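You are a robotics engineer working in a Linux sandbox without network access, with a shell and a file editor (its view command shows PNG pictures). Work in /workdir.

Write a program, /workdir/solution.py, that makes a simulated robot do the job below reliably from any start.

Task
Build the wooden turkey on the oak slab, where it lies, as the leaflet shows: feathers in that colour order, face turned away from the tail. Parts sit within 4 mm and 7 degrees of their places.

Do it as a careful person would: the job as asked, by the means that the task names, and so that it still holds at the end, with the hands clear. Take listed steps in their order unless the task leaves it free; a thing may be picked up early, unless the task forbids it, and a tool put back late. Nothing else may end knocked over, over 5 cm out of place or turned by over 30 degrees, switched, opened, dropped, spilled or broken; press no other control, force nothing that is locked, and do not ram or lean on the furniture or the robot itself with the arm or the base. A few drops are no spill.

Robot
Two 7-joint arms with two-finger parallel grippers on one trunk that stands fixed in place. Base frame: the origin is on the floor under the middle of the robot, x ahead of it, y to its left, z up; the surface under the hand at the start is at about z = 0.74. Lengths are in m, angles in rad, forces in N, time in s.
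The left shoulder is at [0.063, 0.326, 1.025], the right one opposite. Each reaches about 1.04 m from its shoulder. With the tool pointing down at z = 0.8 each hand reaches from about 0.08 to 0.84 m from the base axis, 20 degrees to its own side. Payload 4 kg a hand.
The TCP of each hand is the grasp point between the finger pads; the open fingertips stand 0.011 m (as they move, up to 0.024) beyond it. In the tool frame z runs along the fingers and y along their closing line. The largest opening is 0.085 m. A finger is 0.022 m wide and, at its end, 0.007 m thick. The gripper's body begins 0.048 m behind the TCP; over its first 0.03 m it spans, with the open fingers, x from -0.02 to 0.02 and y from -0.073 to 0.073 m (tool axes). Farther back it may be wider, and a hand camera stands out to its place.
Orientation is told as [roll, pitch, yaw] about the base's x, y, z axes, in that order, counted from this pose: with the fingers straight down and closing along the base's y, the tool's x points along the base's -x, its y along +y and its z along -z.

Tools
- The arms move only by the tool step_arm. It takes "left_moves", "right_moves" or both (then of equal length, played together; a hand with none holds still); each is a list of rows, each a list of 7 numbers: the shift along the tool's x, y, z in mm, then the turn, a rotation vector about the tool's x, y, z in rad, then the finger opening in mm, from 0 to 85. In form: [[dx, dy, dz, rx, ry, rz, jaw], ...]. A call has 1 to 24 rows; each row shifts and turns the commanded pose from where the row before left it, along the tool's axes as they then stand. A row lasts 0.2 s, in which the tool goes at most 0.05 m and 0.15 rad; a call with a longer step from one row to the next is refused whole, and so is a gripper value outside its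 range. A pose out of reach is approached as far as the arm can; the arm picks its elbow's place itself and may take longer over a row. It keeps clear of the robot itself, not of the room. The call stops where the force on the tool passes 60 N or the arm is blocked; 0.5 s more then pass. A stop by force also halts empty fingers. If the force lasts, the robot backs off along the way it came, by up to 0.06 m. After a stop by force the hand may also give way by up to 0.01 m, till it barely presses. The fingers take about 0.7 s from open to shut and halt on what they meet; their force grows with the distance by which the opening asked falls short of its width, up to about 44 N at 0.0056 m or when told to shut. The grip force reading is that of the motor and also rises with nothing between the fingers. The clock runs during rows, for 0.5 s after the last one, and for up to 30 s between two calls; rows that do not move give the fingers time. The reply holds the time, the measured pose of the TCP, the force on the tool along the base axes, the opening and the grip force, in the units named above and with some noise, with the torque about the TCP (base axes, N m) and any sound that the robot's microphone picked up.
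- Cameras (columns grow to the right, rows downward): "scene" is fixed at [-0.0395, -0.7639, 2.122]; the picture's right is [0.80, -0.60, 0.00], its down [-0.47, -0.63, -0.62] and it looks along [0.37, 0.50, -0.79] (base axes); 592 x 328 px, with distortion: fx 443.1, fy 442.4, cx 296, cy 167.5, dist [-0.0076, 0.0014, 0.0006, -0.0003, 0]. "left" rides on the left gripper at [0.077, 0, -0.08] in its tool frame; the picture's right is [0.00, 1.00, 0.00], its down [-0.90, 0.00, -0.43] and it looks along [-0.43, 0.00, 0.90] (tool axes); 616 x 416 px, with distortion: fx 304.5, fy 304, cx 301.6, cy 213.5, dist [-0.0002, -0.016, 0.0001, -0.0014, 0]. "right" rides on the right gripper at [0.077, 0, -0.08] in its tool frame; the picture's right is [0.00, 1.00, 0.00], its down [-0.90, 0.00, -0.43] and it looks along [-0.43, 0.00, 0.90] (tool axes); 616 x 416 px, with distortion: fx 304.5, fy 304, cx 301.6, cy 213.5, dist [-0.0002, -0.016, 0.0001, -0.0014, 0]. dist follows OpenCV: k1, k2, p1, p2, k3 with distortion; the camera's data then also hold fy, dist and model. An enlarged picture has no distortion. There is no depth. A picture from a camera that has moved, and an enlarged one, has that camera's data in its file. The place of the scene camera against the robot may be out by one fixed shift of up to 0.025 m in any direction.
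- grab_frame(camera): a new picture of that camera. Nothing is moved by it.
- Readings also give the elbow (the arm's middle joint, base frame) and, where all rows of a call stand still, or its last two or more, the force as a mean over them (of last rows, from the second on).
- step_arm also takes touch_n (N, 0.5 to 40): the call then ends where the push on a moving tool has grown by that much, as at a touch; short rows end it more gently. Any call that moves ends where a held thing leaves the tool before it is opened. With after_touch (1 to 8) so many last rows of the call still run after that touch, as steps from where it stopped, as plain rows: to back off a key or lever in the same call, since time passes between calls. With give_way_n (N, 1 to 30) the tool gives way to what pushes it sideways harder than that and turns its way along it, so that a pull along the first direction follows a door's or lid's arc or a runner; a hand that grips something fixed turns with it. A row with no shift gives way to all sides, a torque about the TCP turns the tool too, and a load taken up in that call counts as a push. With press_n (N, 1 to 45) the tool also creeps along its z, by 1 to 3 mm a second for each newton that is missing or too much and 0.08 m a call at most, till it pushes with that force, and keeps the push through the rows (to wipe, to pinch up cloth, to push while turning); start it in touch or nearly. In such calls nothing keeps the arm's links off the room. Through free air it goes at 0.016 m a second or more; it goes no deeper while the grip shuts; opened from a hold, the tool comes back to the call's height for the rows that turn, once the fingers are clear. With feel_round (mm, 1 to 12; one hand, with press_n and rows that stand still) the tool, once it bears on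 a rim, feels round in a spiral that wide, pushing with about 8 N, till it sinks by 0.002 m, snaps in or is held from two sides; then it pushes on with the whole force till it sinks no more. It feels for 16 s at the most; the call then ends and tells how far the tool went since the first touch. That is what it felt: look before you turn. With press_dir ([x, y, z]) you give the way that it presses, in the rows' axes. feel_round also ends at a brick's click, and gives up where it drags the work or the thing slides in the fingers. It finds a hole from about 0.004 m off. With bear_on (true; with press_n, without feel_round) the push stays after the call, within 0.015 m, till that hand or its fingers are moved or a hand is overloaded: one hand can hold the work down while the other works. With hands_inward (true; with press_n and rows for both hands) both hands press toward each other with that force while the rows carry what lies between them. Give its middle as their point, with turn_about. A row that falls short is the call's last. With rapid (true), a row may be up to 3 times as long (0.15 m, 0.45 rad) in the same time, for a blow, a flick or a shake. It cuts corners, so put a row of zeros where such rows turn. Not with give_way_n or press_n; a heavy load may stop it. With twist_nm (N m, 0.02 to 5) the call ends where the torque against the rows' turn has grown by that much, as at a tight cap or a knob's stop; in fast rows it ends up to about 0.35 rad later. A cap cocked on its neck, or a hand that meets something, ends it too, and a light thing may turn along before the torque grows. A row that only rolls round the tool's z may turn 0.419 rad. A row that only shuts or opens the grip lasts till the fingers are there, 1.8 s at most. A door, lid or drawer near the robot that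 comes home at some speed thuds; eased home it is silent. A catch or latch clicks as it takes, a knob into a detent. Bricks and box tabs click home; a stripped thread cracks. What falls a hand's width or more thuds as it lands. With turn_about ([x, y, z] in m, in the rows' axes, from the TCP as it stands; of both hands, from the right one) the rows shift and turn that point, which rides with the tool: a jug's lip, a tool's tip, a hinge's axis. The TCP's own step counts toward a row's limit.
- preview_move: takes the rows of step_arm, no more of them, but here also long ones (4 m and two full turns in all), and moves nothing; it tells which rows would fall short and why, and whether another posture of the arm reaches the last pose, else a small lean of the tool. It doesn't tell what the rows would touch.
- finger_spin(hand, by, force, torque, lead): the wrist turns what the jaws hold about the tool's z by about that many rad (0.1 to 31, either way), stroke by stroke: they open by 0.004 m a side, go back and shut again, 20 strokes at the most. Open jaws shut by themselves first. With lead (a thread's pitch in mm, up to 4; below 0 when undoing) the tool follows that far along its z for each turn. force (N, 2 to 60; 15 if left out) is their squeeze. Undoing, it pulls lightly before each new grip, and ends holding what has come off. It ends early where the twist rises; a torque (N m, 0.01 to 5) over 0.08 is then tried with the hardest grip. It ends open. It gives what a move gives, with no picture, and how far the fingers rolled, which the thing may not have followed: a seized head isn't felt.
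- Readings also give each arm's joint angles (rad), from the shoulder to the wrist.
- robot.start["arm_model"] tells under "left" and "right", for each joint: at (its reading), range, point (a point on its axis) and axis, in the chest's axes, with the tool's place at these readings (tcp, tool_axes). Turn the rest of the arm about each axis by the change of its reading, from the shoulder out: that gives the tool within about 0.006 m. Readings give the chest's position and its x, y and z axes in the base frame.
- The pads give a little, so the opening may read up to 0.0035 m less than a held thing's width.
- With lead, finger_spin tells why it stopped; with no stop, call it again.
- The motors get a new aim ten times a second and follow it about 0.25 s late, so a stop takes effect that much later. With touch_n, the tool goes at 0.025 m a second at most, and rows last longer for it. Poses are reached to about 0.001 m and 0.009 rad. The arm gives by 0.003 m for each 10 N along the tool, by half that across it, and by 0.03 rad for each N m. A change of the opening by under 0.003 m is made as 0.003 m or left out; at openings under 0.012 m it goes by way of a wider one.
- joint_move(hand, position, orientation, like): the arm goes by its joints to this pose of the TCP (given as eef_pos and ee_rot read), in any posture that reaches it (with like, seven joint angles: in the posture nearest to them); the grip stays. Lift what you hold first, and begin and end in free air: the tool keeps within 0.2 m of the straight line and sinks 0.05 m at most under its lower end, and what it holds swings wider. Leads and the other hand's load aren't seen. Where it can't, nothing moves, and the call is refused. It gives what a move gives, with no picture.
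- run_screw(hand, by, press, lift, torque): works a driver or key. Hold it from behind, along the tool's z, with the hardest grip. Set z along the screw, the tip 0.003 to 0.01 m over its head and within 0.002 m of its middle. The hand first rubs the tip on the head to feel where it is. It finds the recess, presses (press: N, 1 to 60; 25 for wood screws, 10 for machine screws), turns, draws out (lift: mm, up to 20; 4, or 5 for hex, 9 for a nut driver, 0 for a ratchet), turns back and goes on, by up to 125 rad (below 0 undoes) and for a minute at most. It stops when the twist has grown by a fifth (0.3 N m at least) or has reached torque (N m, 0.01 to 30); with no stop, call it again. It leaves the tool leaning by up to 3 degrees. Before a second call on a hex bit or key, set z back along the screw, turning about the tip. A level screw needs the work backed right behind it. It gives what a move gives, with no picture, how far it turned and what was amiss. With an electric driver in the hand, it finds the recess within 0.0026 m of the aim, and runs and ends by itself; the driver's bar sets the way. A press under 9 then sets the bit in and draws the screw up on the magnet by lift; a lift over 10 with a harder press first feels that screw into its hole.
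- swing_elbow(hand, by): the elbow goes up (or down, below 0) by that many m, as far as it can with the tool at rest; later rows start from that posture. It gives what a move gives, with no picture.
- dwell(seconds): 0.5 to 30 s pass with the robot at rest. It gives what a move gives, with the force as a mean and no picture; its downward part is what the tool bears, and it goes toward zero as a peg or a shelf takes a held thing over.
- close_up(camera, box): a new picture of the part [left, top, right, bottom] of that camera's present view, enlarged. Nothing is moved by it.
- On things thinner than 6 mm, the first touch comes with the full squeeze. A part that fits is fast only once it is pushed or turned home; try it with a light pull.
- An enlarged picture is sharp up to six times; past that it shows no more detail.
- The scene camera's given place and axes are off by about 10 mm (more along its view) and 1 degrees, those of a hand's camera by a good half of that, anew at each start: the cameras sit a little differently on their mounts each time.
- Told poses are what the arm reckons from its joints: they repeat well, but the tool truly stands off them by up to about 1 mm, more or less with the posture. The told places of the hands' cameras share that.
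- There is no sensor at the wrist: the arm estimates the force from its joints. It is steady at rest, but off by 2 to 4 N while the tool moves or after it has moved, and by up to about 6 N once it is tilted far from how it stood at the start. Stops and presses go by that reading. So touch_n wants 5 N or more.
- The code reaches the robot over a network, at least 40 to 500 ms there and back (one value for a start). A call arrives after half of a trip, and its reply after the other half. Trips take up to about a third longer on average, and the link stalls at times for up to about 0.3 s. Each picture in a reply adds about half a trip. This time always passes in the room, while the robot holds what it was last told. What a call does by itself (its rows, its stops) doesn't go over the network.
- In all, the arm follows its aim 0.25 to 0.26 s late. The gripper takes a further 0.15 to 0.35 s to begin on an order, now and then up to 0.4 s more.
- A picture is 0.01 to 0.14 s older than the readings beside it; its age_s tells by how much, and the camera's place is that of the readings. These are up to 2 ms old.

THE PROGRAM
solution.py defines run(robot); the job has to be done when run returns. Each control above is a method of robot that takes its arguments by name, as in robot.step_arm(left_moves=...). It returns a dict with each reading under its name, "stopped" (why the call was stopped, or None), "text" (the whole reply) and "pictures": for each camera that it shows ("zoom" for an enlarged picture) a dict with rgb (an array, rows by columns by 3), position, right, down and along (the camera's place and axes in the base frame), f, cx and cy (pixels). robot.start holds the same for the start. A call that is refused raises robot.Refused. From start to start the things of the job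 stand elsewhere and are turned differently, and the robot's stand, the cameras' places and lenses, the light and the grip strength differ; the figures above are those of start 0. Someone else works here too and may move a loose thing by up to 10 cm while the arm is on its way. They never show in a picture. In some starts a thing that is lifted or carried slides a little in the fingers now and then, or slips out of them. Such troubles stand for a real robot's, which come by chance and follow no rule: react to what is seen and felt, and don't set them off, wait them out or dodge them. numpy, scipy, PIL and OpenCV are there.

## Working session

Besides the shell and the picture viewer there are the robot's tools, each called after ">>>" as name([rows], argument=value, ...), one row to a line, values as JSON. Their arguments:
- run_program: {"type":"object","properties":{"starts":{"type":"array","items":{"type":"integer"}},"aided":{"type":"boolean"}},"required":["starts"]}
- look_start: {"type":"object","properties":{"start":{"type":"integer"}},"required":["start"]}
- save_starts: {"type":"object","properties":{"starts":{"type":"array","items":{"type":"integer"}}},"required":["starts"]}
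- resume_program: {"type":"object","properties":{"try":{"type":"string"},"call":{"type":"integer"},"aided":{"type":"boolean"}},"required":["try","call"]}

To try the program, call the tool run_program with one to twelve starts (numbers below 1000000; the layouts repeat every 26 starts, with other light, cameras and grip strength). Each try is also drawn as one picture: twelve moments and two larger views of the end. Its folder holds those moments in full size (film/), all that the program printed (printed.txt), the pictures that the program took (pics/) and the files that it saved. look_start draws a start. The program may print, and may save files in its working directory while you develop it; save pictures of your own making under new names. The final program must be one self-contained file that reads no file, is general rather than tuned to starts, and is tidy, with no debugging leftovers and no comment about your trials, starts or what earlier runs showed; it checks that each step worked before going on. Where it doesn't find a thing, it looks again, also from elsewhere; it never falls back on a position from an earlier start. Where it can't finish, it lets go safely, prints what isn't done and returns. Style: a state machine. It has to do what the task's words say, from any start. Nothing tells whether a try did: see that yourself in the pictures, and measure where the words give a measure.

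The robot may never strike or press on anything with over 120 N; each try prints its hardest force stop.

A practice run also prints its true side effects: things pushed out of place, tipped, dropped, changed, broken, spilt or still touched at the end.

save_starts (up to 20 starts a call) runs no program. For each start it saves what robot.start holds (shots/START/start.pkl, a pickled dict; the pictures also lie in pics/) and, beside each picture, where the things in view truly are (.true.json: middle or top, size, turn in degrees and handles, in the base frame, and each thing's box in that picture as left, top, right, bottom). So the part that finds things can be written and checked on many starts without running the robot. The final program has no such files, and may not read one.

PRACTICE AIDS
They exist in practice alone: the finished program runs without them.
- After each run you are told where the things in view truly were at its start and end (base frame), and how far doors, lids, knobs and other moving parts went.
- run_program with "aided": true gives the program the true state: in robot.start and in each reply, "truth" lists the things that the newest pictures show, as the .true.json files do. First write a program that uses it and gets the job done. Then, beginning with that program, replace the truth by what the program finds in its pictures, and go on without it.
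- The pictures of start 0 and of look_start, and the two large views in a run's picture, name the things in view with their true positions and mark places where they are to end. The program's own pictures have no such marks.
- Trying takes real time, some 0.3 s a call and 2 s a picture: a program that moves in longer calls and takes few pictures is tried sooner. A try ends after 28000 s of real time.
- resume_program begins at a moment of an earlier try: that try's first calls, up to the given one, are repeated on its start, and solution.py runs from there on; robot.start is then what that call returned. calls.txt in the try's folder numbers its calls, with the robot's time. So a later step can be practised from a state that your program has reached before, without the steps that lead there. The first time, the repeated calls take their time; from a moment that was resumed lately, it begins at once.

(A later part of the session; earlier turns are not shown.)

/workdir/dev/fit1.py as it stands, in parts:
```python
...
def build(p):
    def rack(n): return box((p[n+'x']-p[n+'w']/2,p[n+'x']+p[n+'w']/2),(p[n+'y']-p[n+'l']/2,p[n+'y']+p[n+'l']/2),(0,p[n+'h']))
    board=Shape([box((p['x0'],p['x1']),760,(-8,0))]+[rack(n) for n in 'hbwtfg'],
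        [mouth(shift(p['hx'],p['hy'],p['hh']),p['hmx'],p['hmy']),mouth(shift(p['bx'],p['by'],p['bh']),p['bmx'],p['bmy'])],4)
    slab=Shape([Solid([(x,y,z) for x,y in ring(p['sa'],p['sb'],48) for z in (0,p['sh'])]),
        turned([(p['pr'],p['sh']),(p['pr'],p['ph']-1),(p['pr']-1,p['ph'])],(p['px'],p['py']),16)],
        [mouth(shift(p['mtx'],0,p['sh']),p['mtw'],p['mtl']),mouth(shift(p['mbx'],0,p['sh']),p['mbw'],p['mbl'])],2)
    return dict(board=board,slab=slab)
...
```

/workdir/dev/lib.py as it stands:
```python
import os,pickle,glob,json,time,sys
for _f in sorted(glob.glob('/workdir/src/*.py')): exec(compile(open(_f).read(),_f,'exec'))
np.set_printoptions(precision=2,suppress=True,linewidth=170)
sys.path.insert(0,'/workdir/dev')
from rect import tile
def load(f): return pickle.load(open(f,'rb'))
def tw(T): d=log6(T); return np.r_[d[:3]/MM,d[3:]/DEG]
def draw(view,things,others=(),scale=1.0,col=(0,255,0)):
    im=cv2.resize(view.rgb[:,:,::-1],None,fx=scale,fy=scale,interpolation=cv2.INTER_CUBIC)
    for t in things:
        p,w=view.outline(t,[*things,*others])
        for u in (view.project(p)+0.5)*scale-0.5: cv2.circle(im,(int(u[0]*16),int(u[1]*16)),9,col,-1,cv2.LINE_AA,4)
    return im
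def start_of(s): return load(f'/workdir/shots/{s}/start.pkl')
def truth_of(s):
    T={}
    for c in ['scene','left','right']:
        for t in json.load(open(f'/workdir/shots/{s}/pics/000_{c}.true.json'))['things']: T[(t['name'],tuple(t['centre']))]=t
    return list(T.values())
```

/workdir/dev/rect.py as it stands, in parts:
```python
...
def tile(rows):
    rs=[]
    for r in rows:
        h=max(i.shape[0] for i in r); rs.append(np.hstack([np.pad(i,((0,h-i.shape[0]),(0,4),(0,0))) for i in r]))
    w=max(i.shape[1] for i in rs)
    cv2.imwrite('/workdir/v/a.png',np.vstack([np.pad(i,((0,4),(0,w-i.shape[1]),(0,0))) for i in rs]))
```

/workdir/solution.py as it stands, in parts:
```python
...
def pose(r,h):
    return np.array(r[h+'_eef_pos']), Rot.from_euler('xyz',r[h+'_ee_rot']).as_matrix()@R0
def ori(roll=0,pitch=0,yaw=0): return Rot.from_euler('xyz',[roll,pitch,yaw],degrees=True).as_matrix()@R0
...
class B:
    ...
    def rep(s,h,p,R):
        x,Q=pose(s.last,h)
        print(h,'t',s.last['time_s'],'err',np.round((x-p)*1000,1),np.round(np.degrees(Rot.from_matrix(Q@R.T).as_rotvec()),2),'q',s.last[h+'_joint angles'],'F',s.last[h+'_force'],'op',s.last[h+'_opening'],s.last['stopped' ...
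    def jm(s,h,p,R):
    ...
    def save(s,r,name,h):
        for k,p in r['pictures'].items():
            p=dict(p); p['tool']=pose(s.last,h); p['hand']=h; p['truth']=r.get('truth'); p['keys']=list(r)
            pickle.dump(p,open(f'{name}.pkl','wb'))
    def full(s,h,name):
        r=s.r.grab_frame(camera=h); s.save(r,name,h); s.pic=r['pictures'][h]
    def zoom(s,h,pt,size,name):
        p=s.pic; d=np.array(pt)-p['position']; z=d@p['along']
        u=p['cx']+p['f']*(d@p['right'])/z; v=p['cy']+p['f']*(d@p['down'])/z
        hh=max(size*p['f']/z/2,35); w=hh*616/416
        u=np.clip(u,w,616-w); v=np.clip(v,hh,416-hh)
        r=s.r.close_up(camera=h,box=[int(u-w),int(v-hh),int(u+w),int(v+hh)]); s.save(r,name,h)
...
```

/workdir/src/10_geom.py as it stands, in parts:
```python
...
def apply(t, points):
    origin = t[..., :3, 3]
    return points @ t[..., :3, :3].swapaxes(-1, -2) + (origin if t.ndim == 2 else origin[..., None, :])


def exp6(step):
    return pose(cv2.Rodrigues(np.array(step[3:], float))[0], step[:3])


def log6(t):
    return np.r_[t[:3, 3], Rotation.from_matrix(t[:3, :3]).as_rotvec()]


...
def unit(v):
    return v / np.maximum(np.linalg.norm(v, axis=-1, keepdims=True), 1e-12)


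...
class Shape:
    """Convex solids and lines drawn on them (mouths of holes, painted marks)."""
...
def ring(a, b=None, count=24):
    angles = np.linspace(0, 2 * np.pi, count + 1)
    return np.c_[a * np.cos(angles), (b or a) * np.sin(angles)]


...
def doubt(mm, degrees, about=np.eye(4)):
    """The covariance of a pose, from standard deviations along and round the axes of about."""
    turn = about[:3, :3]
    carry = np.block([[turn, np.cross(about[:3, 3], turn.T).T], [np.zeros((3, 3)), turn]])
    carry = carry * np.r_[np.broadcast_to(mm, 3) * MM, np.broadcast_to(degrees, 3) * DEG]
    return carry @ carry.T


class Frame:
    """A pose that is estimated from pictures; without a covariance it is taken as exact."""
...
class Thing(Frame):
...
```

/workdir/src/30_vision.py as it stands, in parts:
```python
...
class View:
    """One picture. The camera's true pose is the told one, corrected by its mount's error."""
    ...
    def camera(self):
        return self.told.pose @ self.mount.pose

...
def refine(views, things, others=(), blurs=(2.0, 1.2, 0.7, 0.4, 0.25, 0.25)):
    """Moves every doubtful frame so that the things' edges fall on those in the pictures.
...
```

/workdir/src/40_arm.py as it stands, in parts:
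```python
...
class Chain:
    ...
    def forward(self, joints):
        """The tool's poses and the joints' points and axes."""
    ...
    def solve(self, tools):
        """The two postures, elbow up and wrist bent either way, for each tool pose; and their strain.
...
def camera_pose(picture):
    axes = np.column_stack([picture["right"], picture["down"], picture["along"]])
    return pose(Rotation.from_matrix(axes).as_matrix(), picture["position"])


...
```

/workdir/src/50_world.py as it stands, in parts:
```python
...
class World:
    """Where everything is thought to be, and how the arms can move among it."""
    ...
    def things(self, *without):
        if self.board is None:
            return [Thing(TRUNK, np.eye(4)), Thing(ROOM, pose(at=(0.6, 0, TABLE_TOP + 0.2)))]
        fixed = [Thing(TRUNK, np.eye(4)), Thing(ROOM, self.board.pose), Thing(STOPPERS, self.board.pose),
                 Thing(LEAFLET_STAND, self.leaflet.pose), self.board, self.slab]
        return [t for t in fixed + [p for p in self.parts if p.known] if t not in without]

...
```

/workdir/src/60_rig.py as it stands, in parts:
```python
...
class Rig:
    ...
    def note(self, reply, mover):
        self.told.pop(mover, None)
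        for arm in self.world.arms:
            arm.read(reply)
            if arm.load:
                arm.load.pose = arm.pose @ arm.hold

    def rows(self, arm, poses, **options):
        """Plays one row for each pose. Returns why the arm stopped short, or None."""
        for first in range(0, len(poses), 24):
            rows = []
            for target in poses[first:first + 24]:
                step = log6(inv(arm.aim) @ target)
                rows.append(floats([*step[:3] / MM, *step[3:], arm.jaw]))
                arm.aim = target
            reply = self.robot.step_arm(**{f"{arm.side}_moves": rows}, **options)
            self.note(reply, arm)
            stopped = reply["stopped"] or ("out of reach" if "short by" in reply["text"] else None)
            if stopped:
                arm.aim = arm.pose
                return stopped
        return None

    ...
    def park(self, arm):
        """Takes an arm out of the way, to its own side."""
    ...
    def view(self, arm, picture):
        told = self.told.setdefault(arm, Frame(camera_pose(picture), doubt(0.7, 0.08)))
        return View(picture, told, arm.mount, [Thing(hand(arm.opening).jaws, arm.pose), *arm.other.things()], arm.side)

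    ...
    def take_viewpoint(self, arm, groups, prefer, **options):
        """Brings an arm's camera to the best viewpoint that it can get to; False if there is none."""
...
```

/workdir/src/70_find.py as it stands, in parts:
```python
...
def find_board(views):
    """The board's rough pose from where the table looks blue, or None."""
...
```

```bash
cd /workdir && df -h . | tail -1 && head -12 runs/007_start8/calls.txt | cut -c1-220 && ls runs/007_start8/pics | head -8 && cat > src/80_machine.py <<'E'
# ---------------------------------------------------------------- the job

SURVEY_CEILING = Shape([box(1200, 2000, (-8, 125))])


def unlike(turns):
    """A preference for tool turns that, with the given ones, best reveal where the camera is mounted."""
    def prefer(tools, sights, share):
        every = np.concatenate([np.broadcast_to(turns, (len(tools),) + turns.shape), tools[:, None, :3, :3]], 1)
        off = every - every.mean(1, keepdims=True)
        spread_of_turns = np.einsum("nkij,nkil->njl", off, off) + 0.05 * np.eye(3)
        return 1.2 * np.trace(np.linalg.inv(spread_of_turns), axis1=1, axis2=2) + 6 * (1 - share)
    return prefer


def across(views, target):
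    """A preference for lines of sight that cross those of the earlier views."""
    earlier = [unit(target - view.camera[:3, 3]) for view in views]
    known = sum((np.eye(3) - np.outer(way, way) for way in earlier), 0.02 * np.eye(3))

    def prefer(tools, sights, share):
        total = known + share[:, None, None] * (np.eye(3) - sights[:, :, None] * sights[:, None, :])
        blur = np.sqrt(np.trace(np.linalg.inv(total), axis1=1, axis2=2))
        return (7 * blur if earlier else 0) + 12 * (1 - share)
    return prefer


class Builder:
    def __init__(self, robot):
        self.robot, self.world = robot, World(robot.start)
        self.rig = Rig(robot, self.world)
        self.blue = {}

    def survey(self):
        world, rig = self.world, self.rig
        views = [rig.view(arm, arm.picture) for arm in world.arms]
        scene = self.robot.start["pictures"]["scene"]
        robot_itself = world.left.things() + world.right.things()
        where = find_board([*views, View(scene, Frame(camera_pose(scene)), Frame(np.eye(4)), robot_itself)])
        world.board, world.slab = Thing(BOARD, where), Thing(SLAB, where)
        world.leaflet = Thing(LEAFLET, where @ LEAFLET_PLACE)
        ceiling = [Thing(SURVEY_CEILING, where)]
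        top = [apply(where, np.c_[ring(80, 110), np.full(25, 33)] * MM)]
        for arm in world.arms:
            turns = [arm.pose[:3, :3]]
            for _ in range(3):
                rig.take_viewpoint(arm, top, unlike(np.array(turns)), lowest=40, keep_clear=ceiling)
                turns.append(arm.pose[:3, :3])
                views.append(rig.snap(arm))
            if arm is world.left:
                rig.park(arm)
        both = Thing(Shape(BOARD.solids + SLAB.solids, BOARD.marks + SLAB.marks, 4), where,
                     doubt((15, 15, 2), (0.05, 0.05, 2)))
        refine(views, [both], blurs=(14, 10, 7, 5, 3.5, 2.5, 1.7, 1.2, 0.8, 0.5))
        world.board.put(both.pose)
        world.slab.put(both.pose)
        return views


def run(robot):
    Builder(robot).survey()
E
cat > dev/log.py <<'E'


# ---- dev only
import pickle as _pk, time as _time
np.set_printoptions(precision=2,suppress=True,linewidth=170)
def tw(T): d=log6(T); return np.r_[d[:3]/MM,d[3:]/DEG]
def _pack(r):
    r=dict(r)
    if r.get('pictures'): r['pictures']={k:dict(p,rgb=cv2.imencode('.jpg',np.asarray(p['rgb']),[1,97,cv2.IMWRITE_JPEG_SAMPLING_FACTOR,cv2.IMWRITE_JPEG_SAMPLING_FACTOR_444])[1]) for k,p in r['pictures'].items()}
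    return r
class Logged:
    def __init__(s,robot):
        s._r=robot; s.start=robot.start; s.Refused=robot.Refused; s.f=open('log.pkl','wb'); s.n=0; s.t=robot.start.get('time_s',0); s.truth={}; s.put(('start',{},_pack(robot.start))); s.see(robot.start)
    def put(s,x): _pk.dump(x,s.f); s.f.flush()
    def see(s,r):
        for t in r.get('truth') or []: s.truth[t['name']]=t
    def __getattr__(s,name):
        def call(**kw):
            s.n+=1
            try: r=getattr(s._r,name)(**kw)
            except s.Refused as e:
                s.put((name,kw,{'refused':str(e)})); print('  refused',name,str(e)[:150]); raise
            s.t=r.get('time_s',s.t); s.see(r); s.put((name,kw,_pack(r))); return r
        return call
E
cat > dev/data1.py <<'E'
def run(robot):
    R=Logged(robot); b=Builder(R); w=b.world; rig=b.rig; t0=_time.time()
    mark=lambda *a:R.put(('mark',a,{}))
    try:
        b.survey()
        c=R.truth['oak slab']['centre']; print('t',R.t,'board',tw(inv(pose(at=(c[0],c[1],0.748)))@w.board.pose),[tw(a.mount.pose) for a in w.arms])
        mark('calib',w.board.pose,[a.mount.pose for a in w.arms])
        ceil=[Thing(SURVEY_CEILING,w.board.pose)]
        for y in (-330,):
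            pts=apply(w.board.pose,np.array([(x,y+dy,10) for x in(-120,0,120) for dy in(-100,0,100)])*MM)
            rig.take_viewpoint(w.right,[pts],lambda T,s,sh:15*(1+s[:,2])+10*(1-sh),ranges=(0.42,0.5),lowest=59,keep_clear=ceil); mark('over'); rig.snap(w.right)
        for n,arm in (('turkey head',w.right),('turkey body',w.right)):
            c=np.array(R.truth[n]['centre']); V=[]
            for k in range(2):
                ok=rig.take_viewpoint(arm,[c+np.random.default_rng(0).normal(size=(20,3))*0.01+0.012*EZ],across(V,c),lowest=33,keep_clear=ceil); mark(n,k,c); V.append(rig.zoom(arm,c,0.085))
        rig.park(w.right)
        c=(np.array(R.truth['turkey hat']['centre'])+R.truth['wooden pumpkin']['centre'])/2; V=[]
        for k in range(2):
            rig.take_viewpoint(w.left,[c+np.random.default_rng(0).normal(size=(20,3))*0.01+0.012*EZ],across(V,c),lowest=33,keep_clear=ceil); mark('round',k,c); V.append(rig.zoom(w.left,c,0.12))
        pts=apply(w.leaflet.pose,np.array([(-15,y,z) for y in(-150,0,150) for z in(-100,0,100)])*MM)
        rig.take_viewpoint(w.left,[pts],lambda T,s,sh:15*(1-s@w.leaflet.pose[:3,0])+10*(1-sh),ranges=(0.4,0.48),keep_clear=ceil); mark('leaf'); rig.zoom(w.left,w.leaflet.pose[:3,3],0.19)
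    except Trouble as e: print('TROUBLE',e)
    print('sim',R.t,'calls',R.n,'wall',round(_time.time()-t0),'cpu',round(_time.process_time()))
E
cat > build.sh <<'E'
#!/bin/bash
# build.sh [dev files...]
cd /workdir; cat src/*.py > solution.py
for f in "$@"; do cat dev/$f.py >> solution.py; done
python3 -m py_compile solution.py && wc -l solution.py
E
chmod +x build.sh; ./build.sh log data1
cat > dev/fake.py <<'E'
"""kinematic stand-in for the robot (no pictures), for checking plans offline"""
from lib import *
class Fake:
    class Refused(Exception): pass
    def __init__(s,start):
        s.start=start; s.arms={h:Arm(start,h) for h in('left','right')}; s.t=0; s.n=0; s.jm=0; s.verbose=False
        for a in s.arms.values(): a.off=inv(a.chain.forward(a.joints[None])[0][0])@a.pose
    def reply(s,text=''):
        r={'stopped':None,'text':text,'time_s':s.t}; s.n+=1
        for h,a in s.arms.items():
            r[h+'_ee_rot']=Rotation.from_matrix(a.pose[:3,:3]@TOOL_DOWN).as_euler('xyz'); r[h+'_eef_pos']=a.pose[:3,3]; r[h+'_joint angles']=a.joints; r[h+'_opening']=a.opening*MM; r[h+'_force']=[0,0,0]
        return r
    def track(s,a,T):
        q=a.joints.copy()
        for k in range(12):
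            X,P,A=(x[0] for x in a.chain.forward(q[None])); e=np.r_[T[:3,3]-X[:3,3],0.3*Rotation.from_matrix(T[:3,:3]@X[:3,:3].T).as_rotvec()]
            if np.linalg.norm(e)<2e-5: break
            J=np.vstack([np.cross(A,X[:3,3]-P).T,0.3*A.T]); d=J.T@np.linalg.solve(J@J.T+1e-5*np.eye(6),e); d*=min(1,0.2/np.abs(d).max()); q=np.clip(q+d,*a.chain.limits.T)
        a.joints=q; a.pose=a.chain.forward(q[None])[0][0]; return np.linalg.norm(e)<2e-3
    def step_arm(s,left_moves=None,right_moves=None,**k):
        ok=True
        for h,rows in(('left',left_moves),('right',right_moves)):
            a=s.arms[h]
            for r in rows or ():
                assert np.linalg.norm(r[:3])<=50 and np.linalg.norm(r[3:6])<=0.15,r
                a.aim=a.aim@exp6(np.r_[np.array(r[:3])*MM,r[3:6]]); ok&=s.track(a,a.aim); a.opening=max(r[6],getattr(a,'width',0)); s.t+=0.2
            if rows and not ok: a.aim=a.pose
        s.t+=0.65; return s.reply('' if ok else 'short by')
    def joint_move(s,hand,position,orientation,like):
        a=s.arms[hand]; s.t+=1.3+np.abs(a.joints-like).max()/0.33; s.jm+=1; a.joints=np.array(like); a.aim=pose(Rotation.from_euler('xyz',orientation).as_matrix()@TOOL_DOWN,position); s.track(a,a.aim); return s.reply()
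    def pic(s,h):
        a=s.arms[h]; C=a.pose@a.lens; s.n+=1
        return dict(a.picture,position=C[:3,3],right=C[:3,0],down=C[:3,1],along=C[:3,2])
    def grab_frame(s,camera): return {'pictures':{camera:s.pic(camera)}}
    def close_up(s,camera,box): return {'pictures':{'zoom':s.pic(camera)}}
E
cat > /tmp/t.py <<'E'
import sys; sys.path.insert(0,'/workdir/dev')
import fake,lib
from lib import *
lib.refine=lambda *a,**k:None
for s in (0,1,2,6,24):
    R=fake.Fake(start_of(s)); b=Builder(R); t=time.time()
    snap=b.rig.snap
    def sn(arm):
        print('  ',arm.side,round(R.t,1),R.jm,arm.pose[:3,3],arm.camera[:3,2],arm.joints); return snap(arm)
    b.rig.snap=sn
    b.survey(); print(s,R.t,R.n,time.time()-t)
E
python3 /tmp/t.py
```

```text
/dev/vda        252G  1.7G   80G   2% /
1 11.4 s joint_move
2 14.1 s step_arm
3 15.2 s step_arm
4 16.1 s step_arm
5 18.0 s step_arm
6 18.9 s step_arm
7 19.8 s step_arm
8 19.9 s grab_frame
9 20.2 s close_up
10 23.6 s step_arm
11 23.7 s grab_frame
12 24.0 s close_up
000_left.json
000_left.png
000_right.json
000_right.png
000_scene.json
000_scene.png
010_left.json
010_left.png
1331 solution.py
   left 7.1 1 [0.56 0.02 1.03] [-0.1   0.29 -0.95] [0.59 0.55 0.   1.19 0.07 1.23 0.28]
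   left 10.2 1 [0.57 0.21 0.94] [-0.29 -0.73 -0.62] [-0.37  0.66 -0.18  1.69 -0.92  1.06  0.73]
   left 10.2 1 [0.57 0.21 0.94] [-0.29 -0.73 -0.62] [-0.37  0.66 -0.18  1.69 -0.92  1.06  0.73]
   right 17.7 2 [ 0.63 -0.14  0.96] [-0.36  0.41 -0.84] [-0.06  0.89 -0.    1.1  -0.82  1.47  1.32]
   right 20.3 2 [0.57 0.05 0.94] [-0.08 -0.52 -0.85] [ 0.83  0.92  0.37  0.79 -0.14  1.48  0.66]
   right 20.3 2 [0.57 0.05 0.94] [-0.08 -0.52 -0.85] [ 0.83  0.92  0.37  0.79 -0.14  1.48  0.66]
0 20.343401595754464 11 1.849095106124878
   left 4.5 0 [0.57 0.06 0.99] [-0.12 -0.3  -0.94] [ 0.02  0.52 -0.25  1.61 -0.66  0.8   1.01]
   left 6.9 0 [ 0.55 -0.07  0.93] [ 0.28  0.41 -0.87] [0.82 0.7  0.08 1.27 0.19 0.95 0.71]
   left 6.9 0 [ 0.55 -0.07  0.93] [ 0.28  0.41 -0.87] [0.82 0.7  0.08 1.27 0.19 0.95 0.71]
   right 16.1 1 [ 0.55 -0.2   0.99] [-0.11  0.34 -0.93] [-0.07  0.37  0.    1.8  -0.79  0.87  1.04]
   right 19.2 1 [ 0.58 -0.02  0.93] [-0.06 -0.7  -0.71] [0.77 0.93 0.21 0.83 0.17 1.53 0.6 ]
   right 19.2 1 [ 0.58 -0.02  0.93] [-0.06 -0.7  -0.71] [0.77 0.93 0.21 0.83 0.17 1.53 0.6 ]
1 19.16363636363635 11 1.7935864925384521
   left 4.7 1 [0.58 0.08 0.92] [ 0.07 -0.07 -1.  ] [ 0.64  0.58 -0.    1.61  0.59  0.76 -1.58]
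   left 7.7 1 [0.67 0.19 0.92] [-0.18 -0.83 -0.53] [-0.16  0.96 -0.32  0.93 -0.31  1.36 -1.29]
   left 7.7 1 [0.67 0.19 0.92] [-0.18 -0.83 -0.53] [-0.16  0.96 -0.32  0.93 -0.31  1.36 -1.29]
   right 15.0 1 [0.62 0.04 1.02] [-0.08  0.5  -0.86] [ 0.5   0.73 -0.15  0.93  0.07  1.22 -1.53]
   right 18.9 1 [ 0.64 -0.06  0.96] [ 0.37  0.73 -0.57] [ 0.06  0.79 -0.1   1.21 -0.7   1.17 -2.54]
   right 18.9 1 [ 0.64 -0.06  0.96] [ 0.37  0.73 -0.57] [ 0.06  0.79 -0.1   1.21 -0.7   1.17 -2.54]
2 18.876108447994575 11 1.718954086303711
   left 8.3 1 [0.59 0.14 1.02] [-0.08 -0.25 -0.96] [ 0.4   0.42 -0.    1.46  0.11  0.98 -1.  ]
   left 10.9 1 [0.65 0.2  0.92] [-0.18 -0.83 -0.53] [-0.08  0.9  -0.07  1.02 -0.51  1.38 -1.15]
   left 10.9 1 [0.65 0.2  0.92] [-0.18 -0.83 -0.53] [-0.08  0.9  -0.07  1.02 -0.51  1.38 -1.15]
   right 18.0 1 [ 0.62 -0.03  0.98] [-0.04  0.28 -0.96] [ 0.14  0.66 -0.1   1.38 -0.76  0.95  1.4 ]
   right 20.9 1 [0.57 0.12 0.92] [ 0.53 -0.43 -0.73] [1.07 0.8  0.36 1.2  0.14 0.89 0.97]
   right 21.9 1 [0.57 0.12 0.92] [ 0.53 -0.43 -0.73] [1.07 0.8  0.36 1.2  0.14 0.89 0.97]
6 21.94370336348086 13 1.9297254085540771
   left 9.3 2 [0.56 0.08 0.94] [-0.1   0.29 -0.95] [ 0.49  0.56 -0.    1.46  0.06  0.93  0.37]
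   left 12.2 2 [0.58 0.26 0.94] [-0.29 -0.73 -0.62] [-0.45  0.7  -0.2   1.62 -0.85  1.11  0.72]
   left 12.2 2 [0.58 0.26 0.94] [-0.29 -0.73 -0.62] [-0.45  0.7  -0.2   1.62 -0.85  1.11  0.72]
   right 18.7 2 [ 0.57 -0.07  0.98] [-0.04  0.28 -0.96] [ 0.    0.55 -0.18  1.59 -0.77  0.91  1.51]
   right 21.5 2 [0.56 0.11 0.93] [ 0.31 -0.63 -0.71] [0.95 1.01 0.21 0.65 0.18 1.53 1.  ]
   right 21.5 2 [0.56 0.11 0.93] [ 0.31 -0.63 -0.71] [0.95 1.01 0.21 0.65 0.18 1.53 1.  ]
24 21.50863606387938 12 2.1403117179870605
```

```bash
cd /workdir && sed -i 's/return 1.2 \* np.trace(np.linalg.inv(spread_of_turns)/return 6 * np.trace(np.linalg.inv(spread_of_turns)/' src/80_machine.py && ./build.sh log data1
```

```text
1331 solution.py
```

>>> run_program(starts=[0,8,14], aided=true)

```text
start 0: the program ran to its end; ended at 67 s after 30 calls; force stops 0; side effects: none; picture: runs/008_start0/film.png
truly, at the start (base frame, m): tail holder middle [0.75, -0.235, 0.807], turned -90.0 degrees; red feather middle [0.533, 0.315, 0.804], turned -90.0 degrees; orange feather middle [0.653, 0.195, 0.804], turned -90.0 degrees; yellow feather middle [0.533, 0.255, 0.804], turned -90.0 degrees; green feather middle [0.653, 0.315, 0.804], turned -90.0 degrees; yellow feather middle [0.653, 0.375, 0.804], turned -90.0 degrees; orange feather middle [0.533, 0.195, 0.804], turned -90.0 degrees; red feather middle [0.653, 0.255, 0.804], turned -90.0 degrees; turkey body middle [0.576, -0.275, 0.777], turned -173.0 degrees; turkey wing middle [0.645, -0.21, 0.789], turned -90.0 degrees; turkey wing middle [0.645, -0.275, 0.789], turned -90.0 degrees; turkey head middle [0.653, -0.142, 0.758], turned 87.0 degrees; turkey hat middle [0.766, 0.073, 0.762], turned 152.0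 degrees; wooden pumpkin middle [0.73, -0.085, 0.768], turned 104.0 degrees; oak slab middle [0.59, 0.025, 0.771], turned -90.0 degrees; turkey board middle [0.635, 0.025, 0.753], turned -90.0 degrees
truly, at the end (base frame, m): tail holder middle [0.75, -0.235, 0.807], turned -90.0 degrees; red feather middle [0.533, 0.315, 0.804], turned -90.0 degrees; orange feather middle [0.653, 0.195, 0.804], turned -90.0 degrees; yellow feather middle [0.533, 0.255, 0.804], turned -90.0 degrees; green feather middle [0.653, 0.315, 0.804], turned -90.0 degrees; orange feather middle [0.533, 0.195, 0.804], turned -90.0 degrees; red feather middle [0.653, 0.255, 0.804], turned -90.0 degrees; turkey body middle [0.576, -0.275, 0.777], turned -173.0 degrees; turkey wing middle [0.645, -0.21, 0.789], turned -90.0 degrees; turkey wing middle [0.645, -0.275, 0.789], turned -90.0 degrees; turkey head middle [0.653, -0.142, 0.758], turned 87.0 degrees; turkey hat middle [0.766, 0.073, 0.762], turned 152.0 degrees; wooden pumpkin middle [0.73, -0.085, 0.768], turned 104.0 degrees; oak slab middle [0.59, 0.025, 0.771], turned -90.0 degrees; turkey board middle [0.635, 0.025, 0.753], turned -90.0 degrees; turkey leaflet middle [0.913, 0.004, 0.873], turned -90.0 degrees
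t 34.0 board [ 0.28 -0.7  -1.41  0.02 -0.02  0.01] [array([ 5.39,  5.7 , -7.73, -0.19, -0.12,  0.2 ]), array([ 4.29,  2.2 , 11.  , -0.14,  0.04, -0.7 ])]
sim 66.7 calls 30 wall 45 cpu 5

start 8: the program ran to its end; ended at 58 s after 28 calls; force stops 0; side effects: none; picture: runs/008_start8/film.png
truly, at the start (base frame, m): tail holder middle [0.75, -0.285, 0.807], turned -90.0 degrees; red feather middle [0.533, 0.265, 0.804], turned -90.0 degrees; orange feather middle [0.653, 0.145, 0.804], turned -90.0 degrees; yellow feather middle [0.533, 0.205, 0.804], turned -90.0 degrees; green feather middle [0.653, 0.265, 0.804], turned -90.0 degrees; yellow feather middle [0.653, 0.325, 0.804], turned -90.0 degrees; orange feather middle [0.533, 0.145, 0.804], turned -90.0 degrees; red feather middle [0.653, 0.205, 0.804], turned -90.0 degrees; turkey body middle [0.553, -0.421, 0.788], turned 32.0 degrees; turkey wing middle [0.645, -0.26, 0.789], turned -90.0 degrees; turkey wing middle [0.645, -0.325, 0.789], turned -90.0 degrees; turkey head middle [0.635, -0.199, 0.758], turned 25.0 degrees; turkey hat middle [0.714, 0.001, 0.762], turned 175.0 degrees; wooden pumpkin middle [0.748, -0.065, 0.768], turned 10.0 degrees; oak slab middle [0.59, -0.025, 0.771], turned -90.0 degrees; turkey board middle [0.635, -0.025, 0.753], turned -90.0 degrees
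truly, at the end (base frame, m): tail holder middle [0.75, -0.285, 0.807], turned -90.0 degrees; red feather middle [0.533, 0.265, 0.804], turned -90.0 degrees; orange feather middle [0.653, 0.145, 0.804], turned -90.0 degrees; yellow feather middle [0.533, 0.205, 0.804], turned -90.0 degrees; green feather middle [0.653, 0.265, 0.804], turned -90.0 degrees; yellow feather middle [0.653, 0.325, 0.804], turned -90.0 degrees; orange feather middle [0.533, 0.145, 0.804], turned -90.0 degrees; red feather middle [0.653, 0.205, 0.804], turned -90.0 degrees; turkey body middle [0.553, -0.421, 0.788], turned 32.0 degrees; turkey wing middle [0.645, -0.26, 0.789], turned -90.0 degrees; turkey head middle [0.635, -0.199, 0.758], turned 25.0 degrees; turkey hat middle [0.714, 0.001, 0.762], turned 175.0 degrees; wooden pumpkin middle [0.748, -0.065, 0.768], turned 10.0 degrees; oak slab middle [0.59, -0.025, 0.771], turned -90.0 degrees; turkey board middle [0.635, -0.025, 0.753], turned -90.0 degrees; turkey leaflet middle [0.913, -0.038, 0.873], turned -91.0 degrees
t 28.9 board [-0.49 -0.5   0.02 -0.01 -0.01 -0.17] [array([ 3.38,  2.55,  5.03,  0.05, -0.  ,  0.47]), array([ 5.31, -2.49,  2.44,  0.07, -0.25,  0.38])]
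sim 57.6 calls 28 wall 41 cpu 4

start 14: the program ran to its end; ended at 62 s after 28 calls; force stops 0; side effects: none; picture: runs/008_start14/film.png
truly, at the start (base frame, m): tail holder middle [0.75, -0.285, 0.807], turned -90.0 degrees; red feather middle [0.533, 0.265, 0.804], turned -90.0 degrees; orange feather middle [0.653, 0.145, 0.804], turned -90.0 degrees; yellow feather middle [0.533, 0.205, 0.804], turned -90.0 degrees; green feather middle [0.653, 0.265, 0.804], turned -90.0 degrees; yellow feather middle [0.653, 0.325, 0.804], turned -90.0 degrees; orange feather middle [0.533, 0.145, 0.804], turned -90.0 degrees; red feather middle [0.653, 0.205, 0.804], turned -90.0 degrees; turkey body middle [0.416, -0.172, 0.788], turned -1.0 degrees; turkey wing middle [0.645, -0.26, 0.789], turned -90.0 degrees; turkey wing middle [0.645, -0.325, 0.789], turned -90.0 degrees; turkey head middle [0.55, -0.444, 0.754], turned -109.0 degrees; turkey hat middle [0.771, 0.071, 0.762], turned 42.0 degrees; wooden pumpkin middle [0.734, -0.105, 0.768], turned 59.0 degrees; oak slab middle [0.59, -0.025, 0.771], turned -90.0 degrees; turkey board middle [0.635, -0.025, 0.753], turned -90.0 degrees
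truly, at the end (base frame, m): tail holder middle [0.75, -0.285, 0.807], turned -90.0 degrees; red feather middle [0.533, 0.265, 0.804], turned -90.0 degrees; orange feather middle [0.653, 0.145, 0.804], turned -90.0 degrees; yellow feather middle [0.533, 0.205, 0.804], turned -90.0 degrees; green feather middle [0.653, 0.265, 0.804], turned -90.0 degrees; yellow feather middle [0.653, 0.325, 0.804], turned -90.0 degrees; orange feather middle [0.533, 0.145, 0.804], turned -90.0 degrees; red feather middle [0.653, 0.205, 0.804], turned -90.0 degrees; turkey body middle [0.416, -0.172, 0.788], turned -1.0 degrees; turkey wing middle [0.645, -0.26, 0.789], turned -90.0 degrees; turkey wing middle [0.645, -0.325, 0.789], turned -90.0 degrees; turkey head middle [0.55, -0.444, 0.754], turned -109.0 degrees; turkey hat middle [0.771, 0.071, 0.762], turned 42.0 degrees; wooden pumpkin middle [0.734, -0.105, 0.768], turned 59.0 degrees; oak slab middle [0.59, -0.025, 0.771], turned -90.0 degrees; turkey board middle [0.635, -0.025, 0.753], turned -90.0 degrees
t 24.8 board [-0.55  0.09 -0.45  0.01 -0.02 -0.12] [array([-3.7 ,  2.25,  1.26,  0.5 ,  0.61,  0.14]), array([ 0.67, -2.9 , -5.62,  0.29,  0.05,  0.11])]
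sim 61.6 calls 28 wall 40 cpu 4
```

```bash
ls /workdir/runs
```

```text
002_start1
004_start2
005_start8
006_start8
007_start8
008_start0
008_start14
008_start8
```

```bash
cd /workdir && cat >> dev/lib.py <<'E'
def read_log(d):
    out=[]; f=open(f'/workdir/runs/{d}/log.pkl','rb')
    while True:
        try: n,kw,r=pickle.load(f)
        except EOFError: break
        for p in (r.get('pictures') or {}).values(): p['rgb']=cv2.imdecode(p['rgb'],1)
        out.append((n,kw,r))
    return out
def data_views(d):
    """world after calibration, and the views by mark"""
    L=read_log(d); w=World(L[0][2]); rig=Rig(None,w); V={'calib':[rig.view(a,a.picture) for a in w.arms]}; key='calib'; truth={}
    for n,kw,r in L:
        for t in r.get('truth') or []: truth[t['name']]=t
        if n=='mark':
            if kw[0]=='calib':
                w.board,w.slab,w.leaflet=Thing(BOARD,kw[1]),Thing(SLAB,kw[1]),Thing(LEAFLET,kw[1]@LEAFLET_PLACE)
                for a,m in zip(w.arms,kw[2]): a.mount.put(m)
            key=kw[0]
        elif n in('step_arm','joint_move') and 'refused' not in r:
            rig.note(r,w.left if 'left_moves' in kw or kw.get('hand')=='left' else w.right)
        elif n in('grab_frame','close_up'):
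            a=w.left if kw['camera']=='left' else w.right; V.setdefault(key,[]).append(rig.view(a,list(r['pictures'].values())[0]))
    return w,V,truth
E
cat > /tmp/t.py <<'E'
import sys; sys.path.insert(0,'/workdir/dev')
from lib import *
w,V,T=data_views('008_start14'); w0,V0,T0=data_views('008_start0')
b=lambda v:v.rgb[:,:,::-1]
tile([[b(v) for v in V['turkey head']+V['over']],[b(v) for v in V0['turkey head']+V0['turkey body'][:1]],[draw(V0['calib'][3],[w0.board,w0.slab]),b(V0['round'][0]),draw(V0['leaf'][0],[w0.leaflet])]])
E
python3 /tmp/t.py
```

```text
(no output)
```

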